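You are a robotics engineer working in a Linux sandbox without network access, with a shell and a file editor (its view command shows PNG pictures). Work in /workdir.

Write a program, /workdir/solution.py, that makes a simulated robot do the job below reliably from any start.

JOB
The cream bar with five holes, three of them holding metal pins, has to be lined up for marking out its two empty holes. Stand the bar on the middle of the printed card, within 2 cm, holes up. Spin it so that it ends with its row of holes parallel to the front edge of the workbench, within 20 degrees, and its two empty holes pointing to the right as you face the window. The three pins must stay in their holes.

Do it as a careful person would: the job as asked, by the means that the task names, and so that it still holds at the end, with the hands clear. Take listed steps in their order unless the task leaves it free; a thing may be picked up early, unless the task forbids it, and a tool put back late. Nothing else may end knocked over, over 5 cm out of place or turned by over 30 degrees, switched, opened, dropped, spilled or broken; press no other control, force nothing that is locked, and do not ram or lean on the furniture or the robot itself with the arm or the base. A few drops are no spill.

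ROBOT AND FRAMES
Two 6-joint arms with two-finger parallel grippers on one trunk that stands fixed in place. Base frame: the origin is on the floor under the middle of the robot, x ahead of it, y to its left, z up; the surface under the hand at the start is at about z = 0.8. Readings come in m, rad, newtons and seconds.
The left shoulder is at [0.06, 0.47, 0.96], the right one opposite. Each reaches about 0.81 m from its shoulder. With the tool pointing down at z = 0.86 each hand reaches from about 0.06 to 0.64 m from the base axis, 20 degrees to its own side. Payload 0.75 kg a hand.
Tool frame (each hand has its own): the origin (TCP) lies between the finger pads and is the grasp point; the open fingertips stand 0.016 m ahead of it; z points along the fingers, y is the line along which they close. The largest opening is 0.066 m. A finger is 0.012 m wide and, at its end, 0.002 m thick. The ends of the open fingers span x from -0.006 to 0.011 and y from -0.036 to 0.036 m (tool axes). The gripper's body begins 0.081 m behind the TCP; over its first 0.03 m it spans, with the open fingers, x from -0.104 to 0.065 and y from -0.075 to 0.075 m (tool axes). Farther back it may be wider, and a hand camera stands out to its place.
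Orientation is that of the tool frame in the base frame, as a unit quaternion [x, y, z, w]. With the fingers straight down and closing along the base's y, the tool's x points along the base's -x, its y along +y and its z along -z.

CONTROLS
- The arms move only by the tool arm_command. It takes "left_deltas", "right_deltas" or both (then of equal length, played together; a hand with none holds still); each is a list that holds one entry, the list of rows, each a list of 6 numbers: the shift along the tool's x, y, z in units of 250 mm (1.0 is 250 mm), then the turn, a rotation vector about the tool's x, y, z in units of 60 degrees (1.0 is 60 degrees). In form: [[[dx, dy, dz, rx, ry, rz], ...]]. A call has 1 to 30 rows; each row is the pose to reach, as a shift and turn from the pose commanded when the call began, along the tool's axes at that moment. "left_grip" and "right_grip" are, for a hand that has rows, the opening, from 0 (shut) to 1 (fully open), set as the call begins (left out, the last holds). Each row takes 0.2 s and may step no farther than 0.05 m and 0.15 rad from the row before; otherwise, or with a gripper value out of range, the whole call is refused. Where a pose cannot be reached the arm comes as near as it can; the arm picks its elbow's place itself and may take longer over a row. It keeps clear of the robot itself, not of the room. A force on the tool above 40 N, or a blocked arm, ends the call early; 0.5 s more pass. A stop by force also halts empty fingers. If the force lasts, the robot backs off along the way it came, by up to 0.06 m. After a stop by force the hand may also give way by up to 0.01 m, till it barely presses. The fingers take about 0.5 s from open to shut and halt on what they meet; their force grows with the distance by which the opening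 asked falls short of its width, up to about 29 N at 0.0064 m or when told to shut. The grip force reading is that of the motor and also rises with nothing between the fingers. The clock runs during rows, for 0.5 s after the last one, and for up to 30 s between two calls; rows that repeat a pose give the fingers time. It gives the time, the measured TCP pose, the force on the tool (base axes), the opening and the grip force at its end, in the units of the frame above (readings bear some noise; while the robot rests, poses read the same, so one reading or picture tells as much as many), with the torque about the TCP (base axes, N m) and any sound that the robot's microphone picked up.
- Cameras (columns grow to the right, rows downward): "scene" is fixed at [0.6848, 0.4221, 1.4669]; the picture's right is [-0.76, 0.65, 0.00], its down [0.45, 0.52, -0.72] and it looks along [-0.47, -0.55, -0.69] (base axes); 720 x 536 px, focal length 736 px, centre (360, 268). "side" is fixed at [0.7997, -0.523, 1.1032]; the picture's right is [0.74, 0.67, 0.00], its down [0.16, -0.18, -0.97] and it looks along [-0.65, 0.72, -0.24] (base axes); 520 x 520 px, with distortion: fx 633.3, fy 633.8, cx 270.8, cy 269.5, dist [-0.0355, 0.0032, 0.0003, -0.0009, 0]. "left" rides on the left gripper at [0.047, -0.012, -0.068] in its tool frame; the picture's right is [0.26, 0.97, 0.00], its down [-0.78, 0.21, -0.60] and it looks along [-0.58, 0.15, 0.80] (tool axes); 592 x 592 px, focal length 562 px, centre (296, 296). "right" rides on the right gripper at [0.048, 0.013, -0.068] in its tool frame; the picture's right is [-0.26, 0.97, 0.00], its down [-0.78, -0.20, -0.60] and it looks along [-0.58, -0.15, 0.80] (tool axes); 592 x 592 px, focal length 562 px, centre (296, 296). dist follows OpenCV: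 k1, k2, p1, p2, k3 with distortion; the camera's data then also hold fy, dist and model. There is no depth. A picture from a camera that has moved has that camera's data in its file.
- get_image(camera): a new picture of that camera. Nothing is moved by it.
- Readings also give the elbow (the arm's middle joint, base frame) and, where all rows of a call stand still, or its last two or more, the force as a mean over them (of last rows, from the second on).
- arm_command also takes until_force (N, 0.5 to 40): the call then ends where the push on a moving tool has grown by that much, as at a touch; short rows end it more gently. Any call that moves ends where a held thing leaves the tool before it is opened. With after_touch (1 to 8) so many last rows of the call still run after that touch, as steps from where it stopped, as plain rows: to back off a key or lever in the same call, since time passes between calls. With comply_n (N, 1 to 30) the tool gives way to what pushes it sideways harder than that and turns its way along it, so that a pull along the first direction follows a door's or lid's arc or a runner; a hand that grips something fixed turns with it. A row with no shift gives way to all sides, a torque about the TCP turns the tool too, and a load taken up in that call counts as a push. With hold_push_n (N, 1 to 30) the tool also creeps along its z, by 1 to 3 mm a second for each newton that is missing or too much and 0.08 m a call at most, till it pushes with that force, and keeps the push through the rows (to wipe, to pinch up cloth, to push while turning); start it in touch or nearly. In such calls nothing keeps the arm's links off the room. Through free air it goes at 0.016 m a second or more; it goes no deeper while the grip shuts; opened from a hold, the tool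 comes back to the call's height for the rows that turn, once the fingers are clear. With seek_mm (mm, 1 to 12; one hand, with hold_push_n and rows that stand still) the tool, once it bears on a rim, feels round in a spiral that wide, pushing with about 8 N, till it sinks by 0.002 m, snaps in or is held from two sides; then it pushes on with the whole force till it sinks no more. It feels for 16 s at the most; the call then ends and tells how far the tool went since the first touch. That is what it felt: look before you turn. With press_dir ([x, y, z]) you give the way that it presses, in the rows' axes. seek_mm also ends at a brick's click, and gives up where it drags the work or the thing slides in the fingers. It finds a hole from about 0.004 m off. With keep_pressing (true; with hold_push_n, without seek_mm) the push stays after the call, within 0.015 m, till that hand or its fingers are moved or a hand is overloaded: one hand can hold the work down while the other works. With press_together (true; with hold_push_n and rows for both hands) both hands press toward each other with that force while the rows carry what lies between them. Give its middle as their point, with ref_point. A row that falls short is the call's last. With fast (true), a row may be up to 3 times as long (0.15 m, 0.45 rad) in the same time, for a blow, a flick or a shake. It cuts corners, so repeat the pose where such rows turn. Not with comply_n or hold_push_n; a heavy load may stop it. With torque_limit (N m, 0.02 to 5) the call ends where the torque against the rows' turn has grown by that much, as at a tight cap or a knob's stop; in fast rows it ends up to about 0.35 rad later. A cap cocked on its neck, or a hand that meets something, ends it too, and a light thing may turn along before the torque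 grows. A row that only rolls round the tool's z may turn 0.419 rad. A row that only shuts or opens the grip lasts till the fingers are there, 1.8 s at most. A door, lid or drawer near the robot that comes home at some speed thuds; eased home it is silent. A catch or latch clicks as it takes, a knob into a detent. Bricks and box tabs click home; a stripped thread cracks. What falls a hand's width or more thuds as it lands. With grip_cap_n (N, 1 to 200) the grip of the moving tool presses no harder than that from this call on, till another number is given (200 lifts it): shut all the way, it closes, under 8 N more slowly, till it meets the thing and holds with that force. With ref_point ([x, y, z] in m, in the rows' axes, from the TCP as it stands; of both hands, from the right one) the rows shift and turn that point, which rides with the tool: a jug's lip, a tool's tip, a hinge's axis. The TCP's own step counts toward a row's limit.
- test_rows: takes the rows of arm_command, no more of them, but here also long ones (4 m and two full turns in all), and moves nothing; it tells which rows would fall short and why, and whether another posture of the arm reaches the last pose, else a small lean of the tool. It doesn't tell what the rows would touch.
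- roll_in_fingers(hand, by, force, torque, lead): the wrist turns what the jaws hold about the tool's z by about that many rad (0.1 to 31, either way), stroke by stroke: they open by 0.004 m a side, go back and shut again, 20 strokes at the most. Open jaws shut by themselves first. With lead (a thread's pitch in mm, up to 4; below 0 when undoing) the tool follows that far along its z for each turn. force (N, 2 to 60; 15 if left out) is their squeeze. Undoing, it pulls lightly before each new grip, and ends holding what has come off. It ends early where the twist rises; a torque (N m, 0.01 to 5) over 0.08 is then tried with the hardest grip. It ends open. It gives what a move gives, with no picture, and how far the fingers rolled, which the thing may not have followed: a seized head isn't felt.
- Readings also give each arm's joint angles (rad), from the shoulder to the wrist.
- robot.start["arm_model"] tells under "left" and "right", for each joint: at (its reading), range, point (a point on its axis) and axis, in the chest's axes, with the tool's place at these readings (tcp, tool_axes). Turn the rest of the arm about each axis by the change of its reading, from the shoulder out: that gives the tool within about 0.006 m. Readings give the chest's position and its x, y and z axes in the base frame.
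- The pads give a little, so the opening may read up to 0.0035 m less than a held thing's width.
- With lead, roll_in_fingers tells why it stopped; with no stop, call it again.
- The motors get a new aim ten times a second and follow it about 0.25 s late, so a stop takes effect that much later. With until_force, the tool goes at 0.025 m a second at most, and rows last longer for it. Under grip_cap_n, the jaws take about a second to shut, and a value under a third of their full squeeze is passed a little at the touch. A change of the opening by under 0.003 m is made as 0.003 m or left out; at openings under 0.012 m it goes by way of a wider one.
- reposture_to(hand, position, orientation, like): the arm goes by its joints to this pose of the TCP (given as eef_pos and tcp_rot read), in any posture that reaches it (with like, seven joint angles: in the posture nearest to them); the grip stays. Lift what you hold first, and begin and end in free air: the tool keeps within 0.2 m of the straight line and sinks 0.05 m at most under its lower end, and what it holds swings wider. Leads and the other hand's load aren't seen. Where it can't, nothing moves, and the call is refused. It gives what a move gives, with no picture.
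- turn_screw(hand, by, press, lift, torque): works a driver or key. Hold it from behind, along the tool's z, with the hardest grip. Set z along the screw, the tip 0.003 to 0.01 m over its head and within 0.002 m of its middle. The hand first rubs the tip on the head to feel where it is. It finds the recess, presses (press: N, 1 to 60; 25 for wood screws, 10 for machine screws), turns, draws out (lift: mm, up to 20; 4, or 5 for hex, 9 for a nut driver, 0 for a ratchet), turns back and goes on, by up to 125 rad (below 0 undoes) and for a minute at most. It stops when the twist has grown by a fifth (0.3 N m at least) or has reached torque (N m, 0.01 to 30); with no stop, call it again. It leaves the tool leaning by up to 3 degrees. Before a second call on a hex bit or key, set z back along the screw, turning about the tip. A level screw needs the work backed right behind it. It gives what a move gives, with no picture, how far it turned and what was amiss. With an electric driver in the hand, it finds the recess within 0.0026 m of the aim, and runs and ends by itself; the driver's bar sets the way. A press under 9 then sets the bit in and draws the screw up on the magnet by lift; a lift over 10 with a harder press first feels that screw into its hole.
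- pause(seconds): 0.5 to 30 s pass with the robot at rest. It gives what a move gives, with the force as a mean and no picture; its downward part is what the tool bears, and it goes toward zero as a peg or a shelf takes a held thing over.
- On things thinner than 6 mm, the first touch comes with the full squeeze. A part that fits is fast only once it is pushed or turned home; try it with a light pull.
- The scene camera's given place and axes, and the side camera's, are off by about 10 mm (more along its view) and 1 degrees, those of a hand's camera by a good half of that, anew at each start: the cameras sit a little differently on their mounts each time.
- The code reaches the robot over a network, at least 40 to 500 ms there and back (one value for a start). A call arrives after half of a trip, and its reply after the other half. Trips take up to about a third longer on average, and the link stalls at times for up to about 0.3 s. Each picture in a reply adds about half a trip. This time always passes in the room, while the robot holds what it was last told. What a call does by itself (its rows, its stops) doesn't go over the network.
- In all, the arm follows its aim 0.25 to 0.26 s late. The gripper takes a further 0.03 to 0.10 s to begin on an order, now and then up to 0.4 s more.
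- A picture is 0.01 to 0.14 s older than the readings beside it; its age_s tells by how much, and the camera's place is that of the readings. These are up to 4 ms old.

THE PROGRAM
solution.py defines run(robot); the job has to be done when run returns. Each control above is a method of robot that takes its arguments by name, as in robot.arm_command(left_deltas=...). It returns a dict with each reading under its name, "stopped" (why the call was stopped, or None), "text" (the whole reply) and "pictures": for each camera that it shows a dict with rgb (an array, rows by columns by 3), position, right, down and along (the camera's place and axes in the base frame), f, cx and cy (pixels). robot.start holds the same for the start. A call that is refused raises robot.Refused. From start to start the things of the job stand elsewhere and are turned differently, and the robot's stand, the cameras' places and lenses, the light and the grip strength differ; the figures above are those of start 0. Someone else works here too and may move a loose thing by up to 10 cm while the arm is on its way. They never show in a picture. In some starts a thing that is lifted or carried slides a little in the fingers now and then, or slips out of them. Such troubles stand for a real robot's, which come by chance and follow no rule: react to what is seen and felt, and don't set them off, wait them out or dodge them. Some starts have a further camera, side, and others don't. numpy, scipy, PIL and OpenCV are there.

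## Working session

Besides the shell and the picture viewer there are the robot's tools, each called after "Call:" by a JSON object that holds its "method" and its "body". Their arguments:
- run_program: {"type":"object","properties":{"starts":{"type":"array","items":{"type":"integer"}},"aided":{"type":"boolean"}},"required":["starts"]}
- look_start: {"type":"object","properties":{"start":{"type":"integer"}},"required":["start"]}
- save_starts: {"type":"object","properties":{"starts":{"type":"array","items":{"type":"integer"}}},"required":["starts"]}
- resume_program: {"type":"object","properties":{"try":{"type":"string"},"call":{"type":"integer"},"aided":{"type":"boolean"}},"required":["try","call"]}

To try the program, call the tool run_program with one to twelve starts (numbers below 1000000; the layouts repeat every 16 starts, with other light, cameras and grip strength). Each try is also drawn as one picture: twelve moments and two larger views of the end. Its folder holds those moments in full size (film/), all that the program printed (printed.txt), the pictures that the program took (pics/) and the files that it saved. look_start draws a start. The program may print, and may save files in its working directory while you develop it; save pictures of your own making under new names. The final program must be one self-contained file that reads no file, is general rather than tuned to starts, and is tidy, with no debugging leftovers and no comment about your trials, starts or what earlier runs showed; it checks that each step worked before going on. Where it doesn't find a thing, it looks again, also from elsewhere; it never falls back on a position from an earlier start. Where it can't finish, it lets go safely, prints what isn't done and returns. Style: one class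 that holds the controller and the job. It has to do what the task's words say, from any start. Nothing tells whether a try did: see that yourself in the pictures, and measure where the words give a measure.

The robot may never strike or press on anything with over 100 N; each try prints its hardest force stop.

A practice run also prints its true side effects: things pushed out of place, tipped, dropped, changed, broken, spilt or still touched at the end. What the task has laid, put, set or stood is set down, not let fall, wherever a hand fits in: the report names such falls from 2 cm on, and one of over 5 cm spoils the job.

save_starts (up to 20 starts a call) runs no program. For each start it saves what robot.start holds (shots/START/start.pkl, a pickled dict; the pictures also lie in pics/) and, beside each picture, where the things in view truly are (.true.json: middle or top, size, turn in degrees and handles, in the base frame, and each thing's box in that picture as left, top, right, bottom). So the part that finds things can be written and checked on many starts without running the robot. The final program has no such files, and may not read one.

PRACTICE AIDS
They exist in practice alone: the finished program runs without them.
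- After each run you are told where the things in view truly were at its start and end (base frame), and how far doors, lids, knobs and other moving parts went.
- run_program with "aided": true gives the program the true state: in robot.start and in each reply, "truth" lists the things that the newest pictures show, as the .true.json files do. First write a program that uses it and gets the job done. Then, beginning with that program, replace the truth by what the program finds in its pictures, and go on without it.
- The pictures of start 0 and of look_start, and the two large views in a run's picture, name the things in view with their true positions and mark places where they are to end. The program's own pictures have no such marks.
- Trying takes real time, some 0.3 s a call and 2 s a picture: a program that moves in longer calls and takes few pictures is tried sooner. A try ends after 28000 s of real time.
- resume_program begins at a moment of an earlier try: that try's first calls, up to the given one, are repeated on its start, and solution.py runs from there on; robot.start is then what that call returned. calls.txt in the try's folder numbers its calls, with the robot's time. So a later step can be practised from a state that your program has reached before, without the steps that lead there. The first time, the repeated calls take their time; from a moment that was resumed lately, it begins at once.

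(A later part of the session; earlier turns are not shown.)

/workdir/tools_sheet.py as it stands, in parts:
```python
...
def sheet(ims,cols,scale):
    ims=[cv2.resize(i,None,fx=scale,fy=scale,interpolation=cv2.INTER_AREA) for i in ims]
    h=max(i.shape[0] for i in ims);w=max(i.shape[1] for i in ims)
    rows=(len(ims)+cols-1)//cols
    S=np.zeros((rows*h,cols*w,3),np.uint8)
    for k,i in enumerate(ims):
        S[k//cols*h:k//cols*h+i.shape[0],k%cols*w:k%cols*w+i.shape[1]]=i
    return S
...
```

View /workdir/tmp/a.png

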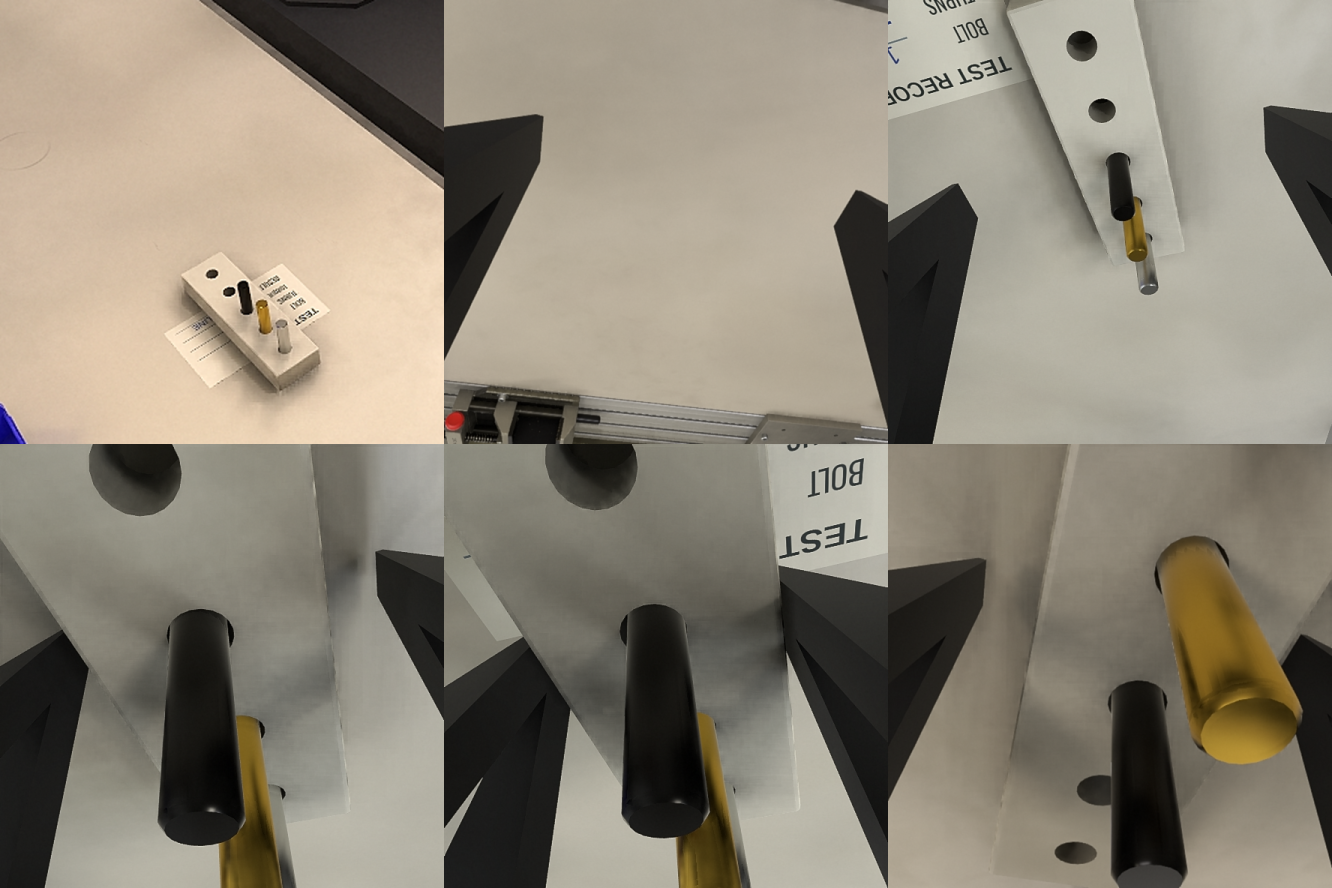

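```bash
cd /workdir; wc -l main.py debug.py; cat main.py
```

```text
  699 main.py
   57 debug.py
  756 total
"""Stands the pin bar on the middle of the printed card, its empty holes pointing to the right."""
from itertools import product
from types import SimpleNamespace

import cv2
import numpy as np
from scipy.optimize import least_squares, minimize, nnls
from scipy.spatial.transform import Rotation


class Setback(Exception):
    """A step has not worked; the job goes on from a fresh look."""


class BarOnCard:
    """Looks, plans one carry, makes it and looks again, until the bar is seen to stand right.

    The bar's frame lies in the middle of its top face, with x toward the empty holes and z up.
    Lengths are in m and angles in rad unless said otherwise.
    """

    BENCH_Z = 0.8
    LENGTH, WIDTH, HEIGHT = 0.150, 0.044, 0.022
    PITCH, HOLE_RADIUS, PIN_RADIUS, PIN_HEIGHT = 0.028, 0.0055, 0.005, 0.034
    BALANCE = -0.010  # the pins draw the centre of mass to their side
    CARD = (0.127, 0.076)
    # The card's print as boxes about its middle: left, right, bottom, top (mm) and darkness.
    PRINT = ((-55, 13, 24.8, 31.4, 0.45), (-53, -39, 8.3, 15, 0.35), (-53, -34, -4.5, 2.2, 0.35),
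             (-50.5, -31, -16.5, -10.5, 0.33), (-51, -31, -29.7, -23.2, 0.35),
             (-12.5, 15.5, 8, 15.3, 0.24), (-18, 0, -4.3, 2.6, 0.42),
             (-18, 16.5, -17, -10.4, 0.48), (-14.5, 40.5, -29.3, -23, 0.27),
             (-20.5, 56, 6.3, 7.3, 0.35), (-20.5, 56, -6.3, -5.3, 0.35),
             (-20.5, 56, -18.9, -17.9, 0.35), (-20.5, 56, -31.6, -30.6, 0.35))
    CELL = 0.002  # of pictures laid flat on the bench

    SIDES = {"left": 1, "right": -1}
    FINGERTIP, WRIST = 0.0165, 0.2  # ahead of and behind the TCP
    TIP_CORNERS, PAD_X = (0.0085, -0.0013), 0.003  # along the tool's x
    REACH = 0.585  # from shoulder to wrist, with the elbow still bent
    TIP_CLEARANCE, CARRY_HEIGHT = 0.005, 0.015
    UP = np.array([0.0, 0.0, 1.0])
    CARRIES = 9

    def __init__(self, robot):
        self.robot = robot
        self.readings = robot.start
        self.skew = {hand: Rotation.identity() for hand in self.SIDES}
        self.mounts = {}
        self.cards = {}
        self.edge = None
        self.parked = set()

    # ------------------------------------------------------------------ the job

    def run(self):
        try:
            for carries_left in range(self.CARRIES, -1, -1):
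                bar, card, together = self.survey()
                distance = np.linalg.norm((card.place - bar.place)[:2])
                angle = abs(self.wrap(bar.yaw - self.edge.right))
                state = f"{distance * 1000:.0f} mm from the card's middle, {np.degrees(angle):.0f} degrees off"
                share = 0.5 if carries_left > 2 else 0.8
                if together and distance < share * 0.02 and angle < share * np.radians(20):
                    print(f"Done: the bar stands {state}.")
                    return
                if carries_left:
                    self.attempt(bar, *self.plan(bar, card))
            print(f"Not done: the bar still stands {state}.")
        except (Setback, self.robot.Refused) as trouble:
            print(f"Not done: the bar is not lined up on the card, because {trouble}.")

    def attempt(self, bar, grasp, goal):
        """One carry, from parked hands to parked hands."""
        self.calibrate(grasp.hand)
        try:
            hold = self.pick(grasp, bar)
            self.carry(hold, goal)
        except (Setback, self.robot.Refused) as trouble:
            print(f"Trying again, because {trouble}.")
        self.let_go(grasp.hand)
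        self.park()

    def survey(self):
        """The bar, the card, and whether one picture showed both."""
        bar = card = None
        for view in self.lookouts():
            self.edge = self.edge or self.find_front_edge(view)
            seen_bar = self.find_bar(view)
            if seen_bar and view.camera in self.SIDES:
                seen_bar = self.level(view, seen_bar, seen_bar.yaw)
            seen_card = self.find_card(view, seen_bar)
            if seen_bar and seen_card and self.edge:
                return seen_bar, seen_card, True
            bar, card = bar or seen_bar, card or seen_card
            if bar and card and self.edge and np.linalg.norm(bar.place - card.place) > 0.15:
                break
        for name, thing in (("bar with its pins", bar), ("card", card), ("bench's front edge", self.edge)):
            if not thing:
                raise Setback(f"the {name} was not found")
        return bar, card, False

    def lookouts(self):
        """Pictures of the bench: from the fixed cameras, then from the hands at several places."""
        self.park()
        for camera in ("scene", "side"):
            if camera in self.robot.start["pictures"]:
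                yield self.look(camera)
        for (x, y, z), hand in product(((0.24, 0.08, 1.08), (0.14, 0.12, 1.1), (0.36, 0.1, 1.05),
                                        (0.22, 0.26, 1.08)), ("right", "left")):
            self.park(but=hand)
            self.move(hand, [x, y * self.SIDES[hand], z], self.pointing(0))
            yield self.look(hand)

    # ------------------------------------------------------------------ planning

    def plan(self, bar, card):
        """A grasp and where it takes the bar: onto the card, or to where another grasp can go on."""
        goal = self.standing(card.place, self.edge.right)
        grasps = [SimpleNamespace(hand=hand, facing=facing, lean=np.radians(lean))
                  for hand, facing, lean in product(self.SIDES, (0, np.pi), (0, 8, 14, 20, 26, 32))]

        def costs(stand):
            return np.array([self.strain(grasp, stand) for grasp in grasps])

        first, last = costs(bar), costs(goal)
        direct = first + last
        options = [(direct.min(), grasps[direct.argmin()], goal)]
        for x, y in product(np.arange(0.26, 0.53, 0.02), np.arange(-0.14, 0.15, 0.02)):
            if self.edge.inward @ [x, y] - self.edge.offset < 0.07:
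                continue
            for yaw in (goal.yaw, goal.yaw + self.wrap(bar.yaw - goal.yaw) / 2):
                relay = self.standing([x, y], yaw)
                middle = costs(relay)
                way = np.linalg.norm(relay.place - bar.place) + np.linalg.norm(relay.place - goal.place)
                cost = 2 + (first + middle).min() + (middle + last).min() + 2 * way + 2 * (yaw != goal.yaw)
                options.append((cost, grasps[(first + middle).argmin()], relay))
        cost, grasp, stand = min(options, key=lambda option: option[0])
        if not np.isfinite(cost):
            raise Setback("the bar or the card is out of reach")
        return grasp, stand

    def strain(self, grasp, stand):
        """How awkward this grasp is with the bar standing so; infinite where the arm cannot do it."""
        heading = stand.yaw + grasp.facing
        ahead = np.array([np.cos(heading), np.sin(heading), 0])
        wrist = (stand.place + self.BALANCE * np.cos(grasp.facing) * ahead
                 + self.WRIST * (np.cos(grasp.lean) * self.UP - np.sin(grasp.lean) * ahead))
        arm = wrist - self.readings["chest position"] - self.robot.start["arm_model"][grasp.hand]["point"][1]
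        stretch, bearing = np.linalg.norm(arm), np.arctan2(arm[1], arm[0])
        roll = self.wrap(heading - bearing)
        if not 0.2 < stretch < self.REACH or abs(roll) > 1.9 or abs(bearing + roll) > 3.0:
            return np.inf
        return (grasp.lean / 0.35) ** 2 + (max(stretch - 0.55, 0) / 0.025) ** 2 + 0.1 * roll ** 2

    def grasp_pose(self, grasp, stand):
        """The tool's pose with the fingers across the bar at its centre of mass."""
        turn = self.pointing(stand.yaw + grasp.facing, grasp.lean)
        depth = self.FINGERTIP * np.cos(grasp.lean) + 0.009 * np.sin(grasp.lean)
        offset = [self.BALANCE + self.PAD_X * np.cos(grasp.facing), 0, self.TIP_CLEARANCE + depth - self.HEIGHT]
        return stand.place + stand.turn.apply(offset), turn

    def standing(self, place, yaw):
        return SimpleNamespace(place=np.array([*place[:2], self.BENCH_Z + self.HEIGHT]), yaw=yaw,
                               turn=Rotation.from_euler("z", yaw))

    @staticmethod
    def pointing(heading, lean=0.0):
        """Fingers down and leaning toward the heading, in which the hand's camera looks too."""
        return Rotation.from_euler("ZY", [heading, np.pi - lean])

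    @staticmethod
    def wrap(angle):
        return (angle + np.pi) % (2 * np.pi) - np.pi

    # ------------------------------------------------------------------ handling the bar

    def pick(self, grasp, surveyed):
        """Steers the open fingers round the bar by the hand's camera and shuts them."""
        hand = grasp.hand
        self.park(but=hand)
        place, turn = self.grasp_pose(grasp, self.standing(surveyed.place, surveyed.yaw))
        for distance in (0.105, 0.16):
            hover = place + turn.apply([0.55 * distance, 0, -distance])
            hover[2] = max(hover[2], place[2] + 0.085)
            self.move(hand, hover, turn, tolerance=0.012)
            view = self.look(hand)
            bar = self.find_bar(view)
            if bar:
                break
        else:
            raise Setback("the hand's camera did not find the bar")
        turned = abs(self.wrap(bar.yaw - surveyed.yaw))
        bar = self.level(view, bar, surveyed.yaw)
        if turned > 0.25 or np.linalg.norm((bar.place - surveyed.place)[:2]) > 0.045:
            raise Setback("the bar is not where it was seen")

        for height, step, allowed in ((0.034, 0.02, [0.006, 0.003, 0.008]), (0, 0.01, [0.008, 0.005, 0.0025])):
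            for _ in range(6):
                place, turn = self.grasp_pose(grasp, bar)
                self.move(hand, place + height * self.UP, turn, step, tolerance=0.004, tries=2)
                view = self.look(hand)
                bar = self.level(view, self.follow_bar(view, bar), surveyed.yaw)
                place, turn = self.grasp_pose(grasp, bar)
                at, facing = self.pose(hand)
                error = np.abs(bar.turn.inv().apply(place + height * self.UP - at))
                if (error < allowed).all() and (turn * facing.inv()).magnitude() < 0.06:
                    break
            else:
                raise Setback("the fingers did not line up with the bar")

        self.send(hand, grip=0)
        if not self.holding(hand):
            raise Setback("the fingers did not close on the bar")
        at, facing = self.pose(hand)
        offset = facing.inv().apply(bar.place - at)
        return SimpleNamespace(grasp=grasp, offset=offset * [1, 0, 1], floor=at[2],
                               drift=(bar.place - surveyed.place) * [1, 1, 0])

    def carry(self, hold, goal):
        """Lifts the bar a little, takes it over the bench in short stretches and sets it down."""
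        hand = hold.grasp.hand
        height = hold.floor + self.CARRY_HEIGHT
        for _ in range(6):
            missing = height - self.pose(hand)[0][2]
            if missing < 0.003:
                break
            self.send(hand, (missing + 0.003) * self.UP, step=0.008)
            self.check_hold(hand)
        else:
            raise Setback("the bar did not lift")

        turn = self.pointing(goal.yaw + hold.grasp.facing, hold.grasp.lean)

        def destination():
            return np.array([*(goal.place + hold.drift - turn.apply(hold.offset))[:2], height])

        start, facing = self.pose(hand)
        heading = self.heading(facing)
        spin = self.heading(turn) - heading
        stretches = int(max(np.linalg.norm(destination() - start) / 0.04, abs(spin) / 0.3)) + 1
        for share in np.arange(1, stretches + 1) / stretches:
            place = start + share * (destination() - start)
            self.move(hand, [*place[:2], height], self.pointing(heading + share * spin, hold.grasp.lean), 0.02)
            self.check_hold(hand)
        self.check_slide(hold)
        for _ in range(3):
            error = (destination() - self.pose(hand)[0]) * [1, 1, 0]
            if np.linalg.norm(error) < 0.003:
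                break
            self.send(hand, error, step=0.01)
            self.check_hold(hand)

    def check_slide(self, hold):
        """Sees where the bar now lies between the fingers."""
        hand = hold.grasp.hand
        view = self.look(hand)
        at, facing = self.pose(hand)
        turn = facing * self.pointing(hold.grasp.facing, hold.grasp.lean).inv()
        try:
            bar = self.follow_bar(view, SimpleNamespace(place=at + facing.apply(hold.offset), turn=turn))
        except Setback:
            return
        hold.offset = facing.inv().apply(bar.place - at) * [1, 0, 1]

    def set_down(self, hand):
        """Lowers the held bar until the hand no longer follows its command, then eases off."""
        stalled = 0.0
        self.send(hand, -0.02 * self.UP, step=0.007)
        for _ in range(16):
            before = self.pose(hand)[0][2]
            self.send(hand, -0.007 * self.UP, step=0.007)
            if not self.holding(hand):
                return
            stalled = stalled + 0.007 if before - self.pose(hand)[0][2] < 0.002 else 0.0
            if stalled > 0.01:
                break
        self.send(hand, (stalled + 0.004) * self.UP, step=0.01)

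    def let_go(self, hand):
        """Sets down what the hand holds, opens it and draws it up clear of the pins."""
        if self.holding(hand):
            self.set_down(hand)
        if self.readings[hand + "_finger_gap"] < 0.06:
            self.send(hand, grip=1)
        for height, step in ((0.09, 0.015), (0.17, 0.04)):
            at, facing = self.pose(hand)
            if at[2] < self.BENCH_Z + height:
                self.move(hand, [*at[:2], self.BENCH_Z + height + 0.02], facing, step)

    def holding(self, hand):
        return -0.006 < self.readings[hand + "_finger_gap"] - self.WIDTH < 0.004

    def check_hold(self, hand):
        if not self.holding(hand):
            raise Setback("the bar slipped out of the fingers")

    # ------------------------------------------------------------------ moving the arms

    def pose(self, hand):
        """The tool's place and orientation, the latter corrected by what its camera has shown."""
        return (np.array(self.readings[hand + "_eef_pos"]),
                self.skew[hand] * Rotation.from_quat(self.readings[hand + "_tcp_rot"]))

    @staticmethod
    def heading(turn):
        x, y, _ = turn.apply([0, 1, 0])
        return np.arctan2(-x, y)

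    def send(self, hand, shift=(0, 0, 0), spin=(0, 0, 0), step=0.04, grip=None):
        """Moves the commanded pose by a shift and a rotation vector in base axes."""
        to_tool = Rotation.from_quat(self.readings[hand + "_tcp_rot"]).inv()
        whole = np.r_[to_tool.apply(shift) / 0.25, to_tool.apply(spin) / np.radians(60)]
        count = min(int(max(np.linalg.norm(shift) / step, np.linalg.norm(spin) / 0.12)) + 1, 30)
< truncated lines 318-438 >
... z)], -1)
        depth = (view.place[2] - z) / max(-view.axes[2, 2], 0.3)
        soft = cv2.GaussianBlur(image, (0, 0), max(0.3, 0.35 * self.CELL * view.focal[0] / depth))
        pixels = self.project(view, places)
        return self.sample(soft, pixels), self.inside(view, pixels), places

    # ------------------------------------------------------------------ seeing the bar

    def find_bar(self, view):
        """The bar anywhere in the picture, or None. Its holes have to show, to tell its ends apart."""
        slack = (0.015, 0.1) if view.camera in self.SIDES else (0.001, 0.01)
        fits = [self.fit_bar(view, *guess, *slack) for guess in self.bar_guesses(view)]
        fits = [fit for fit in fits if fit.quality > 0.7 and fit.support.get("outer hole", 0) > 0.5]
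        return max(fits, key=lambda fit: fit.quality, default=None)

    def follow_bar(self, view, bar):
        """The bar close to where it is expected; only a part of it needs to show."""
        best = None
        for shift in ((0, 0, 0), (0.008, 0, 0), (-0.008, 0, 0), (0, 0.007, 0), (0, -0.007, 0)):
            fit = self.fit_bar(view, bar.place + bar.turn.apply(shift), bar.turn, 0.005, 0.02)
            if not best or fit.quality > best.quality:
                best = fit
            if best.quality > 0.85:
                break
        if best.quality < 0.6 or (best.turn * bar.turn.inv()).magnitude() > 0.2:
            raise Setback("the hand's camera lost the bar")
        return best

    def bar_guesses(self, view):
        """Rough poses of the bar, from its brass pin, black pin and empty holes in a row."""
        top, border = self.BENCH_Z + self.HEIGHT, 30
        disc = cv2.getStructuringElement(cv2.MORPH_ELLIPSE, (13, 13))

        def spots(image, heights, full):
            maps = []
            for height in heights:
                flat, seen, _ = self.flatten(view, image, top + height)
                maps.append(cv2.blur(cv2.morphologyEx(flat, cv2.MORPH_TOPHAT, disc) * seen, (3, 3)))
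            return np.pad(np.tanh(np.array(maps) / full).mean(0), border)

        hole = spots(-view.light, [0], 0.7)
        black = spots(-view.light, [0.006, 0.017, 0.028], 1.0)
        brass = spots(view.gold, [0.006, 0.017, 0.028], 0.6)
        rows, columns = np.nonzero(black > 0.3)
        places = self.flatten(view, view.light, top)[2][rows - border, columns - border]
        yaws = np.radians(np.arange(-180, 180, 3))

        def along(image, pitches):
            cells = pitches * self.PITCH / self.CELL
            return image[rows[:, None] + np.rint(cells * np.cos(yaws)).astype(int),
                         columns[:, None] + np.rint(cells * np.sin(yaws)).astype(int)]

        score = (along(black, 0) * along(brass, -1) * (0.2 + along(hole, 1))
                 * (0.2 + along(hole, 2)) * (1.5 - along(hole, 1.5)))
        guesses = []
        while len(guesses) < 3 and score.max(initial=0) > 0.03:
            i, j = np.unravel_index(score.argmax(), score.shape)
            guesses.append((places[i], Rotation.from_euler("z", yaws[j])))
            score[np.ix_(np.linalg.norm(places - places[i], axis=1) < 0.01, np.cos(yaws - yaws[j]) > 0.98)] = 0
        return guesses

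    def bar_outline(self, eye):
        """Points of the bar's edges that the eye sees, with outward directions, tangents and kinds."""
        parts = []

        def ring(angles):
            return np.stack([np.cos(angles), np.sin(angles), 0 * angles], -1)

        def add(kind, points, outward, tangent=None):
            tangent = np.cross(self.UP, outward) if tangent is None else tangent
            parts.append((*np.broadcast_arrays(points, outward, tangent), [kind] * len(points)))

        for pitches, kind in ((1, "inner hole"), (2, "outer hole")):
            out = ring(np.linspace(0, 2 * np.pi, 16, endpoint=False))
            add(kind, [pitches * self.PITCH, 0, 0] + self.HOLE_RADIUS * out, out)
        for pitches, kind in ((0, "black"), (-1, "brass")):
            foot = np.array([pitches * self.PITCH, 0, 0])
            bearing = np.arctan2(eye[1], eye[0] - foot[0])
            spread = np.arccos(min(1.0, self.PIN_RADIUS / np.linalg.norm((eye - foot)[:2])))
            shaft = foot + np.outer(np.linspace(0.003, 0.027, 7), self.UP)
            for out in ring(bearing + np.array([-spread, spread])):
                add(kind, shaft + self.PIN_RADIUS * out, out, self.UP)
            out = ring(bearing + np.linspace(-0.9, 0.9, 5))
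            add(kind, foot + self.PIN_RADIUS * out, out)
            add(kind, foot - self.PIN_RADIUS * out + self.PIN_HEIGHT * self.UP, -out)
        half = np.array([self.LENGTH, self.WIDTH, 0]) / 2
        for out, count in zip(ring(np.arange(4) * np.pi / 2), (7, 20, 7, 20)):
            add("rim", half * (out + np.outer(np.linspace(-0.9, 0.9, count), np.cross(self.UP, out))), out)
        points, outward, tangent, kinds = (np.concatenate(column) for column in zip(*parts))
        visible = np.ones(len(points), bool)
        for pitches, kind in ((0, "black"), (-1, "brass"), (-2, "steel")):
            visible &= ~self.behind_pin(points, eye, pitches, 0.001) | (kinds == kind)
        return points[visible], outward[visible], tangent[visible], kinds[visible]

    def behind_pin(self, points, eye, pitches, margin):
        """Whether the pin so many holes from the middle hides these points (bar frame) from the eye."""
        rays = eye - points
        ends = np.clip((np.array([0, self.PIN_HEIGHT + margin]) - points[..., 2:]) / rays[..., 2:], 0, 1)
        offset = [pitches * self.PITCH, 0] - points[..., :2]
        nearest = (offset * rays[..., :2]).sum(-1) / (rays[..., :2] ** 2).sum(-1)
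        nearest = np.clip(nearest, ends[..., 0], ends[..., 1])
        return np.linalg.norm(offset - nearest[..., None] * rays[..., :2], axis=-1) < self.PIN_RADIUS + margin

    def fit_bar(self, view, place, turn, slack_z, slack_tilt):
        """Draws the bar's outline onto the picture's edges, starting from a rough pose."""
        state = np.zeros(6)
        stiffness = np.array([0.02, 0.02, slack_z, slack_tilt, slack_tilt, 0.3]) ** -2
        pixel = np.linalg.norm(place - view.place) / view.focal[0]
        blur = max(0.6, 0.0003 / pixel)
        light, gold = (cv2.GaussianBlur(image, (0, 0), blur) for image in (view.light, view.gold))

        def posed(change):
            return place + change[:3], Rotation.from_rotvec(change[3:]) * turn

        def drawn(change, points):
            origin, axes = posed(change)
            return self.project(view, origin + axes.apply(points))

        def rise(image, lines, along, across):
            return np.mean([self.sample(image, lines + (k * along + across)[:, None])
                            - self.sample(image, lines + (k * along - across)[:, None]) for k in (-1, 0, 1)], 0)

        for span in (0.006, 0.005, 0.004, 0.003, 0.002, 0.002, 0.002):
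            origin, axes = posed(state)
            points, outward, tangent, kinds = self.bar_outline(axes.inv().apply(view.place - origin))
            at = drawn(state, points)
            along = drawn(state, points + 0.0005 * tangent) - at
            normal = along[:, ::-1] * [1, -1] / (np.linalg.norm(along, axis=1, keepdims=True) + 1e-9)
            normal *= np.sign(((drawn(state, points + 0.0005 * outward) - at) * normal).sum(1))[:, None]
            steps = np.linspace(-1, 1, 41) * max(span / pixel, 2.5)
            lines = at[:, None] + steps[:, None] * normal[:, None]

            # Holes and the black pin are dark, the brass pin is yellow, and the rim is faint.
            edge, rim, brass = rise(light, lines, along, 1.5 * blur * normal), kinds == "rim", kinds == "brass"
            edge[rim] = 5 * np.maximum(-edge[rim], 0.5 * edge[rim])
            edge[brass] = -2 * rise(gold, lines, along, 1.5 * blur * normal)[brass]
            seen = self.inside(view, at) & ~(rim & (np.ptp(self.sample(light, lines), axis=1) > 0.9))
            best = (edge * np.exp(-(steps / steps[-1]) ** 2)).argmax(1)
            strength = np.clip(edge[np.arange(len(best)), best] / 0.25, 0, 1) * seen
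            target = (at * normal).sum(1) + steps[best]

            scale = max(0.25 * span / pixel, 0.7)
            for _ in range(3):
                now = (drawn(state, points) * normal).sum(1)
                slope = np.stack([((drawn(state + 1e-5 * unit, points) * normal).sum(1) - now) / 1e-5
                                  for unit in np.eye(6)], 1)
                weight = strength / (scale ** 2 + (target - now) ** 2) / 4
                state += np.linalg.solve(slope.T * weight @ slope + np.diag(stiffness),
                                         slope.T @ (weight * (target - now)) - stiffness * state)

        fitting = (np.abs(target - now) < max(0.0012 / pixel, 1.2)) & (strength > 0.4)
        support = {kind: fitting[seen & (kinds == kind)].mean() for kind in set(kinds)
                   if (seen & (kinds == kind)).sum() > 4}
        origin, axes = posed(state)
        return SimpleNamespace(place=origin, turn=axes, yaw=self.heading(axes), support=support,
                               quality=np.mean(list(support.values())) if len(support) > 2 else 0.0)

    # ------------------------------------------------------------------ seeing the card and the bench

    def card_layers(self, x, y):
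        """The card's ink and paper at these points of its own frame, blurred."""
        def band(value, low, high):
            return (np.tanh((value - low) / 0.0025) - np.tanh((value - high) / 0.0025)) / 2

        ink = sum(tone * band(x, left / 1000, right / 1000) * band(y, bottom / 1000, top / 1000)
                  for left, right, bottom, top, tone in self.PRINT)
        half = np.array(self.CARD) / 2
        return ink, band(x, -half[0], half[0]) * band(y, -half[1], half[1])

    def behind_bar(self, view, bar, points):
        """Whether the bar or a pin hides these points of the bench."""
        local = (points - bar.place) @ bar.turn.as_matrix()
        eye = bar.turn.inv().apply(view.place - bar.place)
        hidden = np.zeros(points.shape[:-1], bool)
        for z in np.linspace(-self.HEIGHT, 0, 8):
            cut = local + (eye - local) * (z - local[..., 2:]) / (eye[2] - local[..., 2:])
            hidden |= (np.abs(cut[..., :2]) < [self.LENGTH / 2 + 0.003, self.WIDTH / 2 + 0.003]).all(-1)
        for pitches in (0, -1, -2):
            hidden |= self.behind_pin(local, eye, pitches, 0.003)
        return hidden

    def find_card(self, view, bar):
        """The card by its print and outline, also when it is partly covered, or None."""
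        flat, seen, places = self.flatten(view, view.light, bar.place[2] - self.HEIGHT if bar else self.BENCH_Z)
        if not seen.any():
            return None
        paper = cv2.morphologyEx(flat, cv2.MORPH_CLOSE, np.ones((7, 7)))
        dark = (paper < np.percentile(flat[seen], 80) - 0.6) | (flat < paper - 1.2) | ~seen
        free = cv2.dilate(dark.astype(np.uint8), np.ones((5, 5))) == 0
        if bar:
            free &= ~self.behind_bar(view, bar, places)
        free = free.astype(np.float32)

        def smooth(image, mask, sigma):
            return cv2.GaussianBlur(image * mask, (0, 0), sigma) / (cv2.GaussianBlur(mask, (0, 0), sigma) + 1e-4)

        def detail(image, mask):
            return (image - smooth(image, mask, 3)) * mask

        half = 45
        dx, dy = np.meshgrid(*[np.arange(-half, half + 1) * self.CELL] * 2, indexing="ij")
        marks, free = np.pad(detail(smooth(flat, free, 0.9), free), half), np.pad(free, half)

        def drawn(x, y, yaw, mask):
            u = np.cos(yaw) * (dx - x) + np.sin(yaw) * (dy - y)
            v = np.cos(yaw) * (dy - y) - np.sin(yaw) * (dx - x)
            near = (np.abs(u) < self.CARD[0] / 2 + 0.008) & (np.abs(v) < self.CARD[1] / 2 + 0.008)
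            ink, sheet = (detail(layer.astype(np.float32), mask) for layer in self.card_layers(u, v))
            return ink, sheet, near & (mask > 0)

        def refined(i, j, yaw):
            window = np.s_[i:i + 2 * half + 1, j:j + 2 * half + 1]

            def misfit(change):
                ink, sheet, used = drawn(change[0] / 1000, change[1] / 1000, yaw + change[2] / 50, free[window])
                if used.sum() < 400:
                    return 1.0
                shown = marks[window][used].astype(float)
                return nnls(np.stack([-ink[used], sheet[used]], 1), shown)[1] ** 2 / (shown @ shown + 1e-9)

            fit = minimize(misfit, np.zeros(3), method="Nelder-Mead", options={
                "initial_simplex": np.vstack([np.zeros(3), 1.5 * np.eye(3)]), "xatol": 0.2, "fatol": 0.002})
            return SimpleNamespace(place=places[i, j] + [*fit.x[:2] / 1000, 0], quality=1 - fit.fun,
                                   guess=(i, j, yaw + fit.x[2] / 50))

        peaks = []
        for yaw in np.radians(np.arange(0, 360, 4)):
            ink, sheet, _ = drawn(0, 0, yaw, np.ones(dx.shape, np.float32))
            pattern = 0.1 * sheet - ink
            match = cv2.matchTemplate(np.clip(marks, -0.12, 0.12), pattern, cv2.TM_CCORR)
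            match /= np.sqrt(cv2.matchTemplate(free, pattern ** 2, cv2.TM_CCORR) + 0.05 * (pattern ** 2).sum())
            peaks.append((match.max(), *np.unravel_index(match.argmax(), match.shape), yaw))
        guesses = [peak[1:] for peak in sorted(peaks, reverse=True)[:5]]
        if view.camera in self.cards:
            guesses.append(self.cards[view.camera].guess)
        card = max((refined(*guess) for guess in guesses), key=lambda fit: fit.quality)
        if card.quality < 0.55:
            return None
        self.cards[view.camera] = card
        return card

    def find_front_edge(self, view):
        """The bench's edge on the robot's side, as a line, or None.

        The window lies beyond the bench, so to the right is a quarter turn clockwise from inward.
        """
        flat, seen, places = self.flatten(view, view.light, self.BENCH_Z)
        if not seen.any():
            return None
        rise = np.zeros_like(flat)
        rise[2:-2] = (flat[4:] - flat[:-4]) * (seen[4:] & seen[:-4])
        bench = np.roll(cv2.erode(flat, np.ones((21, 1))), -13, 0) > np.percentile(flat[seen], 80) - 0.4
        points = places[(rise > 0.3) & (rise >= cv2.dilate(rise, np.ones((9, 1)))) & bench][:, :2]
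        lines = []
        for slant in np.radians(np.arange(-40, 40.1, 0.5)):
            inward = np.array([np.cos(slant), np.sin(slant)])
            counts, offsets = np.histogram(points @ inward, np.arange(0, 0.5, self.CELL))
            counts = np.convolve(counts, [0.5, 1, 1, 1, 0.5], "same")
            lines.append(SimpleNamespace(length=counts.max() * self.CELL, inward=inward,
                                         offset=offsets[counts.argmax()], right=slant - np.pi / 2))
        line = max(lines, key=lambda found: found.length)
        return line if line.length > 0.12 else None


def run(robot):
    BarOnCard(robot).run()
```

```bash
cd /workdir; cat debug.py; cat tmp/p.sh; cat tmp/show.py; cat tools_sheet.py; ls runs tmp
```

```text
# ---- development wrapper
import pickle, time
np.set_printoptions(precision=1, suppress=True, linewidth=200)


class Dbg(BarOnCard):
    def __init__(s, r):
        super().__init__(r); s.log = []; s.truth = None
    def tr(s, r):
        T = {t['name']: t for t in r.get('truth', [])}
        if 'pin rack' in T:
            b = T['pin rack']; s.truth = T
            return f"bar {b.get('centre')} y{b.get('yaw')} t{b.get('tilt')}"
        return ''
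    def send(s, hand, shift=(0, 0, 0), spin=(0, 0, 0), step=0.04, grip=None):
        import sys
        f = sys._getframe(1); n = f.f_code.co_name
        if n == 'move': n = f.f_back.f_code.co_name
        try: super().send(hand, shift, spin, step, grip)
        finally:
            r = s.readings
            print(f"  {r['time']:.1f} {n} {hand[0]} d{np.array(shift) * 1000} -> {np.array(r[hand + '_eef_pos']) * 1000} gap {r[hand + '_finger_gap'] * 1000:.1f} Fz {r[hand + '_wrist_force'][2]} {s.tr(r)} {r['stopped'] or ''} {[l for l in r['text'].splitlines() if ':' not in l or 'sound' in l or 'hear' in l] or ''}")
    def look(s, camera):
        g = s.robot.get_image
        class R:
            def get_image(_, camera):
                r = g(camera=camera); s.lastpic = r; return r
        rb, s.robot = s.robot, R()
        try: v = super().look(camera)
        finally: s.robot = rb
        s.log.append(dict(camera=camera, pic=s.lastpic['pictures'][camera], place=v.place.copy(), axes=v.axes.copy(), truth=s.lastpic.get('truth'), t=s.readings['time']))
        print('  look', len(s.log) - 1, camera, s.tr(s.lastpic))
        return v
    def show(s, n, b):
        print('   ', n, b and (b.place * 1000, b.turn.as_euler('xyz', degrees=True), round(float(b.quality), 2), {str(k)[:3]: round(float(x), 2) for k, x in sorted(b.support.items())}))
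    def find_bar(s, v):
        b = super().find_bar(v); s.show('find', b); s.log[-1]['bar'] = b; return b
    def follow_bar(s, v, bar):
        s.log[-1]['expect'] = bar
        b = super().follow_bar(v, bar); s.show('follow', b); s.log[-1]['bar'] = b
        print('       innovation', bar.turn.inv().apply(b.place - bar.place) * 1000, np.degrees((bar.turn.inv() * b.turn).as_rotvec())); return b
    def find_card(s, v, bar):
        c = super().find_card(v, bar); s.log[-1]['card'] = c
        print('    card', c and (c.place * 1000, round(float(np.degrees(c.guess[2])), 1), round(float(c.quality), 2))); return c
    def plan(s, bar, card):
        g, st = super().plan(bar, card)
        print('PLAN', g.hand, round(g.facing, 1), round(np.degrees(g.lean)), st.place * 1000, round(np.degrees(st.yaw))); return g, st
    def find_mount(s, v, r):
        m = super().find_mount(v, r); print('    mount', m and m[0] * 1000); return m


def run(robot):
    j = Dbg(robot)
    try: j.run()
    finally: pickle.dump(j.log, open('log.pkl', 'wb'))
#!/bin/bash
cut -c1-200 /workdir/runs/$1/printed.txt | sed 's/array//g; s/  */ /g; s/\[ /[/g; s/ ,/,/g' | sed "s/'//g"
import sys,glob,cv2
sys.path.insert(0,'/workdir')
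from tools_sheet import sheet
run=sys.argv[1];pat=sys.argv[2] if len(sys.argv)>2 else '*';cols=int(sys.argv[3]) if len(sys.argv)>3 else 4;sc=float(sys.argv[4]) if len(sys.argv)>4 else 0.6
fs=sorted(glob.glob(f'{run}/pics/{pat}.png'))
ims=[]
for f in fs:
    i=cv2.imread(f);cv2.putText(i,f.split('/')[-1][:-4],(10,30),0,0.9,(0,0,255),2);ims.append(i)
cv2.imwrite('/workdir/tmp/a.png',sheet(ims,cols,sc));print(len(fs))
import sys,cv2,numpy as np,pickle
def sheet(ims,cols,scale):
    ims=[cv2.resize(i,None,fx=scale,fy=scale,interpolation=cv2.INTER_AREA) for i in ims]
    h=max(i.shape[0] for i in ims);w=max(i.shape[1] for i in ims)
    rows=(len(ims)+cols-1)//cols
    S=np.zeros((rows*h,cols*w,3),np.uint8)
    for k,i in enumerate(ims):
        S[k//cols*h:k//cols*h+i.shape[0],k%cols*w:k%cols*w+i.shape[1]]=i
    return S
if __name__=='__main__':
    for cam in ['scene','side','left','right']:
        ims=[]
        for s in range(16):
            d=pickle.load(open(f'shots/{s}/start.pkl','rb'))
            im=np.ascontiguousarray(d['pictures'][cam]['rgb'][:,:,::-1])
            cv2.putText(im,str(s),(10,40),0,1.3,(0,0,255),3)
            ims.append(im)
        cv2.imwrite(f'tmp/sheet_{cam}.png',sheet(ims,4,0.65))
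runs:
002_start1
003_start0
004_start0
008_start0
008_start1
008_start2
009_start0
010_start0

tmp:
a.png
a.py
b.png
c_right.png
c_scene.png
c_side.png
fing.py
lag.py
m.py
o1
o2
p.sh
sheet_left.png
sheet_right.png
sheet_scene.png
sheet_side.png
show.py
tb.py
tc.py
```

```bash
cd /workdir; sed -n 310,445p main.py
```

```text
        """Moves the commanded pose by a shift and a rotation vector in base axes."""
        to_tool = Rotation.from_quat(self.readings[hand + "_tcp_rot"]).inv()
        whole = np.r_[to_tool.apply(shift) / 0.25, to_tool.apply(spin) / np.radians(60)]
        count = min(int(max(np.linalg.norm(shift) / step, np.linalg.norm(spin) / 0.12)) + 1, 30)
        order = {hand + "_deltas": [np.outer(np.arange(1, count + 1) / count, whole).tolist()]}
        if grip is not None:
            order[hand + "_grip"] = grip
        self.parked.discard(hand)
        self.readings = self.robot.arm_command(**order)
        if self.readings["stopped"]:
            raise Setback(f"the arm was stopped ({self.readings['stopped']})")

    def move(self, hand, place, turn, step=0.04, tolerance=np.inf, tries=3):
        """Goes to a pose, and makes up for the joints' lag while it is beyond the tolerance."""
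        for attempt in range(tries):
            at, facing = self.pose(hand)
            if attempt and np.linalg.norm(place - at) < tolerance:
                return
            self.send(hand, place - at, (turn * facing.inv()).as_rotvec(), step)

    def park(self, but=None):
        """Takes the hands aside, out of the cameras' and each other's way."""
        for hand, side in self.SIDES.items():
            if hand != but and hand not in self.parked:
                self.skew[hand] = Rotation.identity()
                self.move(hand, [0.3, 0.45 * side, 1.03], self.pointing(0), tolerance=0.04)
                self.parked.add(hand)

    # ------------------------------------------------------------------ cameras

    def look(self, camera):
        view = self.make_view(camera, self.robot.get_image(camera=camera)["pictures"][camera])
        if camera in self.mounts:
            (at, facing), (eye, axes) = self.pose(camera), self.mounts[camera]
            view.place, view.axes = at + facing.apply(eye), axes @ facing.as_matrix().T
        return view

    @staticmethod
    def make_view(camera, picture):
        rgb = np.asarray(picture["rgb"], np.float32)
        yellow = rgb[..., :2].mean(2)
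        return SimpleNamespace(
            camera=camera, place=np.array(picture["position"], float),
            axes=Rotation.from_matrix([picture["right"], picture["down"], picture["along"]]).as_matrix(),
            focal=np.array([picture["f"], picture.get("fy", picture["f"])]),
            centre=np.array([picture["cx"], picture["cy"]]) - 0.5, dist=picture.get("dist"),
            value=rgb.max(2), light=np.log(yellow + 10), gold=np.log((yellow + 15) / (rgb[..., 2] + 15)))

    def calibrate(self, hand):
        """Finds how the hand's camera sits on its mount, from where it shows the fingertips."""
        if hand in self.mounts:
            return
        self.park()
        mount = self.find_mount(self.make_view(hand, self.robot.start["pictures"][hand]), self.robot.start)
        for x, y in ((0.3, 0.4), (0.26, 0.25), (0.34, 0.3)):
            if not mount:
                self.move(hand, [x, y * self.SIDES[hand], 0.98], self.pointing(0))
                self.send(hand, grip=0.75)
                mount = self.find_mount(self.look(hand), self.readings)
                self.send(hand, grip=1)
        if not mount:
            raise Setback(f"the {hand} camera does not show the fingertips clearly")
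        self.mounts[hand] = mount

    def find_mount(self, view, readings):
        """The camera's place and axes in the tool frame, or None."""
        facing = Rotation.from_quat(readings[view.camera + "_tcp_rot"])
        eye = facing.inv().apply(view.place - readings[view.camera + "_eef_pos"])
        axes = view.axes @ facing.as_matrix()
        rows = view.value.shape[0]
        value = cv2.GaussianBlur(view.value, (0, 0), 1)[:2 * rows // 3]
        dark = (value < 0.5 * np.percentile(value, 80)).astype(np.uint8)
        labels = cv2.connectedComponents(cv2.morphologyEx(dark, cv2.MORPH_OPEN, np.ones((3, 3))))[1]
        half_gap, fingers = readings[view.camera + "_finger_gap"] / 2 + 0.0004, []
        for side, border in ((-1, labels[rows // 3:, 0]), (1, labels[rows // 3:, -1])):
            if not border.any():
                return None
            pixels = np.argwhere(labels == np.bincount(border[border > 0]).argmax())[:, ::-1]
            rays = np.c_[(pixels - view.centre) / view.focal, np.ones(len(pixels))] @ axes
            corners = np.array([[x, side * half_gap, self.FINGERTIP] for x in self.TIP_CORNERS])
            fingers.append((rays, corners, np.array([[1, 0.5, 0, -0.1], [-0.6 * side, -side, -side, -side]])))

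        def extents(rays, directions):
            return (rays[:, :2] / rays[:, 2:] @ directions).max(0) * view.focal[0]

        def errors(place):
            return np.concatenate([extents(corners - place, directions) - extents(rays, directions)
                                   for rays, corners, directions in fingers])

        fit = least_squares(errors, eye, x_scale=0.001)
        if np.abs(fit.fun).max() > 4 or np.abs(fit.x - eye).max() > 0.025:
            return None
        return fit.x, axes

    def level(self, view, bar, yaw):
        """Turns a hand's view and reading about the TCP so that the bar stands upright at this yaw."""
        at, upright = self.pose(view.camera)[0], Rotation.from_euler("z", yaw)
        fix = upright * bar.turn.inv()
        self.skew[view.camera] = fix * self.skew[view.camera]
        view.place, view.axes = at + fix.apply(view.place - at), view.axes @ fix.as_matrix().T
        return SimpleNamespace(place=at + fix.apply(bar.place - at), turn=upright, yaw=yaw)

    @staticmethod
    def project(view, points):
        local = (points - view.place) @ view.axes.T
        xy = np.clip(local[..., :2] / np.maximum(local[..., 2:], 1e-6), -1.5, 1.5)
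        if view.dist is not None:
            r2 = (xy ** 2).sum(-1, keepdims=True)
            xy = xy * (1 + view.dist[0] * r2 + view.dist[1] * r2 ** 2)
        return xy * view.focal + view.centre

    @staticmethod
    def sample(image, pixels):
        pixels = pixels.astype(np.float32)
        return cv2.remap(image, pixels[..., 0], pixels[..., 1], cv2.INTER_LINEAR,
                         borderMode=cv2.BORDER_REPLICATE)

    @staticmethod
    def inside(view, pixels):
        return ((pixels > 1) & (pixels < np.array(view.light.shape[::-1]) - 2)).all(-1)

    def flatten(self, view, image, z):
        """The image laid flat on the level plane at z: its values, which are in view, and their places."""
        x, y = np.meshgrid(np.arange(0.1, 0.72, self.CELL), np.arange(-0.5, 0.5, self.CELL), indexing="ij")
        places = np.stack([x, y, np.full_like(x, z)], -1)
        depth = (view.place[2] - z) / max(-view.axes[2, 2], 0.3)
        soft = cv2.GaussianBlur(image, (0, 0), max(0.3, 0.35 * self.CELL * view.focal[0] / depth))
        pixels = self.project(view, places)
        return self.sample(soft, pixels), self.inside(view, pixels), places

    # ------------------------------------------------------------------ seeing the bar

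    def find_bar(self, view):
        """The bar anywhere in the picture, or None. Its holes have to show, to tell its ends apart."""
        slack = (0.015, 0.1) if view.camera in self.SIDES else (0.001, 0.01)
        fits = [self.fit_bar(view, *guess, *slack) for guess in self.bar_guesses(view)]
```

```bash
cd /workdir; cat tmp/tc.py; cat shots/0/pics/*scene*.true.json | head -60; ls shots/0 shots/0/pics; python -c "
import pickle,cv2,numpy as np,sys
sys.path.insert(0,'.')
from tools_sheet import sheet
L=pickle.load(open('runs/010_start0/log.pkl','rb'))
print([(i,l['camera']) for i,l in enumerate(L)])
ims=[L[i]['pic']['rgb'][:,:,::-1].copy() for i in (0,12,27,11)]
cv2.imwrite('tmp/a.png',sheet(ims,2,1))
"
```

```text
import json,pickle,numpy as np,cv2,sys,time
sys.path.insert(0,'.')
from tools_sheet import sheet
from vis import *
np.set_printoptions(precision=1,suppress=True,linewidth=150)
V=Vis();cam=sys.argv[1];ims=[];Q=[];E=[];ED=[]
for s in range(int(sys.argv[2])):
    d=pickle.load(open(f'shots/{s}/start.pkl','rb'))
    TB,T=json.load(open(f'shots/{s}/pics/000_scene.true.json'))['things'][:2]
    p=d['pictures'][cam];v=V.make_view(p)
    b=V.find_bar(v) if cam!='right' else None;t=time.time();c=V.find_card(v,b);t=time.time()-t
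    e=(c.place-T['centre'])[:2]*1000;ey=(np.degrees(c.yaw)-T['yaw']+180)%360-180
    if b is not None:e-=(b.place-TB['centre'])[:2]*1000
    ed=V.find_front_edge(v);ED.append([np.degrees(ed.right)+90,(ed.offset-TB['centre'][0])*1000,ed.length*1000] if ed else [np.nan]*3)
    Q.append(c.quality);E.append(np.linalg.norm(e))
    if s<3 or c.quality<0.6 or abs(ey)>6 or np.linalg.norm(e)>(14 if b else 35): print(s,e,'%.1f q %.2f %.1fs'%(ey,c.quality,t))
    o=V.project(v,c.place);h=int(0.1*p['f']/np.linalg.norm(c.place-v.place));k=300/(2*h)
    im=cv2.warpAffine(p['rgb'][:,:,::-1].copy(),np.array([[k,0,150-k*o[0]],[0,k,150-k*o[1]]]),(300,300),flags=cv2.INTER_CUBIC)
    q=V.project(v,c.place+Rotation.from_euler('z',c.yaw).apply(np.array([[1,1,0],[1,-1,0],[-1,-1,0],[-1,1,0]])*[.0635,.038,0]))
    cv2.polylines(im,[np.rint((q-o)*k+150).astype('i4')],True,(0,0,255),1)
    cv2.putText(im,f'{s} {c.quality:.2f}',(5,20),0,0.6,(0,0,255),2);ims.append(im)
print('Q',np.percentile(Q,[0,10,50,90])*100,'E',np.percentile(E,[10,50,90,100]),'edge nan',np.isnan(ED).any(1).sum(),np.nanpercentile(ED,[0,50,100],axis=0))
cv2.imwrite(f'tmp/c_{cam}.png',sheet([ims[i] for i in np.argsort(Q)[:5]],5,1))
{"time_s": 0.0, "things": [{"name": "pin rack", "centre": [0.4, 0.1, 0.811], "size": [0.15, 0.044, 0.022], "yaw": -30.0, "tilt": 0, "foot_top_z": [0.8, 0.822], "box": [296, 400, 443, 468]}, {"name": "test card", "centre": [0.457, -0.08, 0.8], "size": [0.127, 0.076, 0.0], "yaw": 0.0, "tilt": 0, "foot_top_z": [0.8, 0.8], "box": [166, 322, 293, 417]}, {"name": "dowel pin", "centre": [0.352, 0.128, 0.831], "size": [0.01, 0.01, 0.05], "yaw": -30.0, "tilt": 0, "foot_top_z": [0.806, 0.856], "box": [416, 396, 427, 423]}, {"name": "dowel pin", "centre": [0.376, 0.114, 0.831], "size": [0.01, 0.01, 0.05], "yaw": -30.0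, "tilt": 0, "foot_top_z": [0.806, 0.856], "box": [390, 401, 401, 428]}, {"name": "dowel pin", "centre": [0.4, 0.1, 0.831], "size": [0.01, 0.01, 0.05], "yaw": -30.0, "tilt": 0, "foot_top_z": [0.806, 0.856], "box": [364, 405, 374, 432]}]}shots/0:
pics
start.pkl

shots/0/pics:
000_left.json
000_left.png
000_left.true.json
000_right.json
000_right.png
000_right.true.json
000_scene.json
000_scene.png
000_scene.true.json
000_side.json
000_side.png
000_side.true.json
[(0, 'scene'), (1, 'left'), (2, 'left'), (3, 'left'), (4, 'left'), (5, 'left'), (6, 'scene'), (7, 'right'), (8, 'right'), (9, 'right'), (10, 'right'), (11, 'right'), (12, 'scene'), (13, 'right'), (14, 'right'), (15, 'right'), (16, 'right'), (17, 'right'), (18, 'scene'), (19, 'side'), (20, 'right'), (21, 'left'), (22, 'right'), (23, 'left'), (24, 'right'), (25, 'left'), (26, 'right'), (27, 'left')]
```

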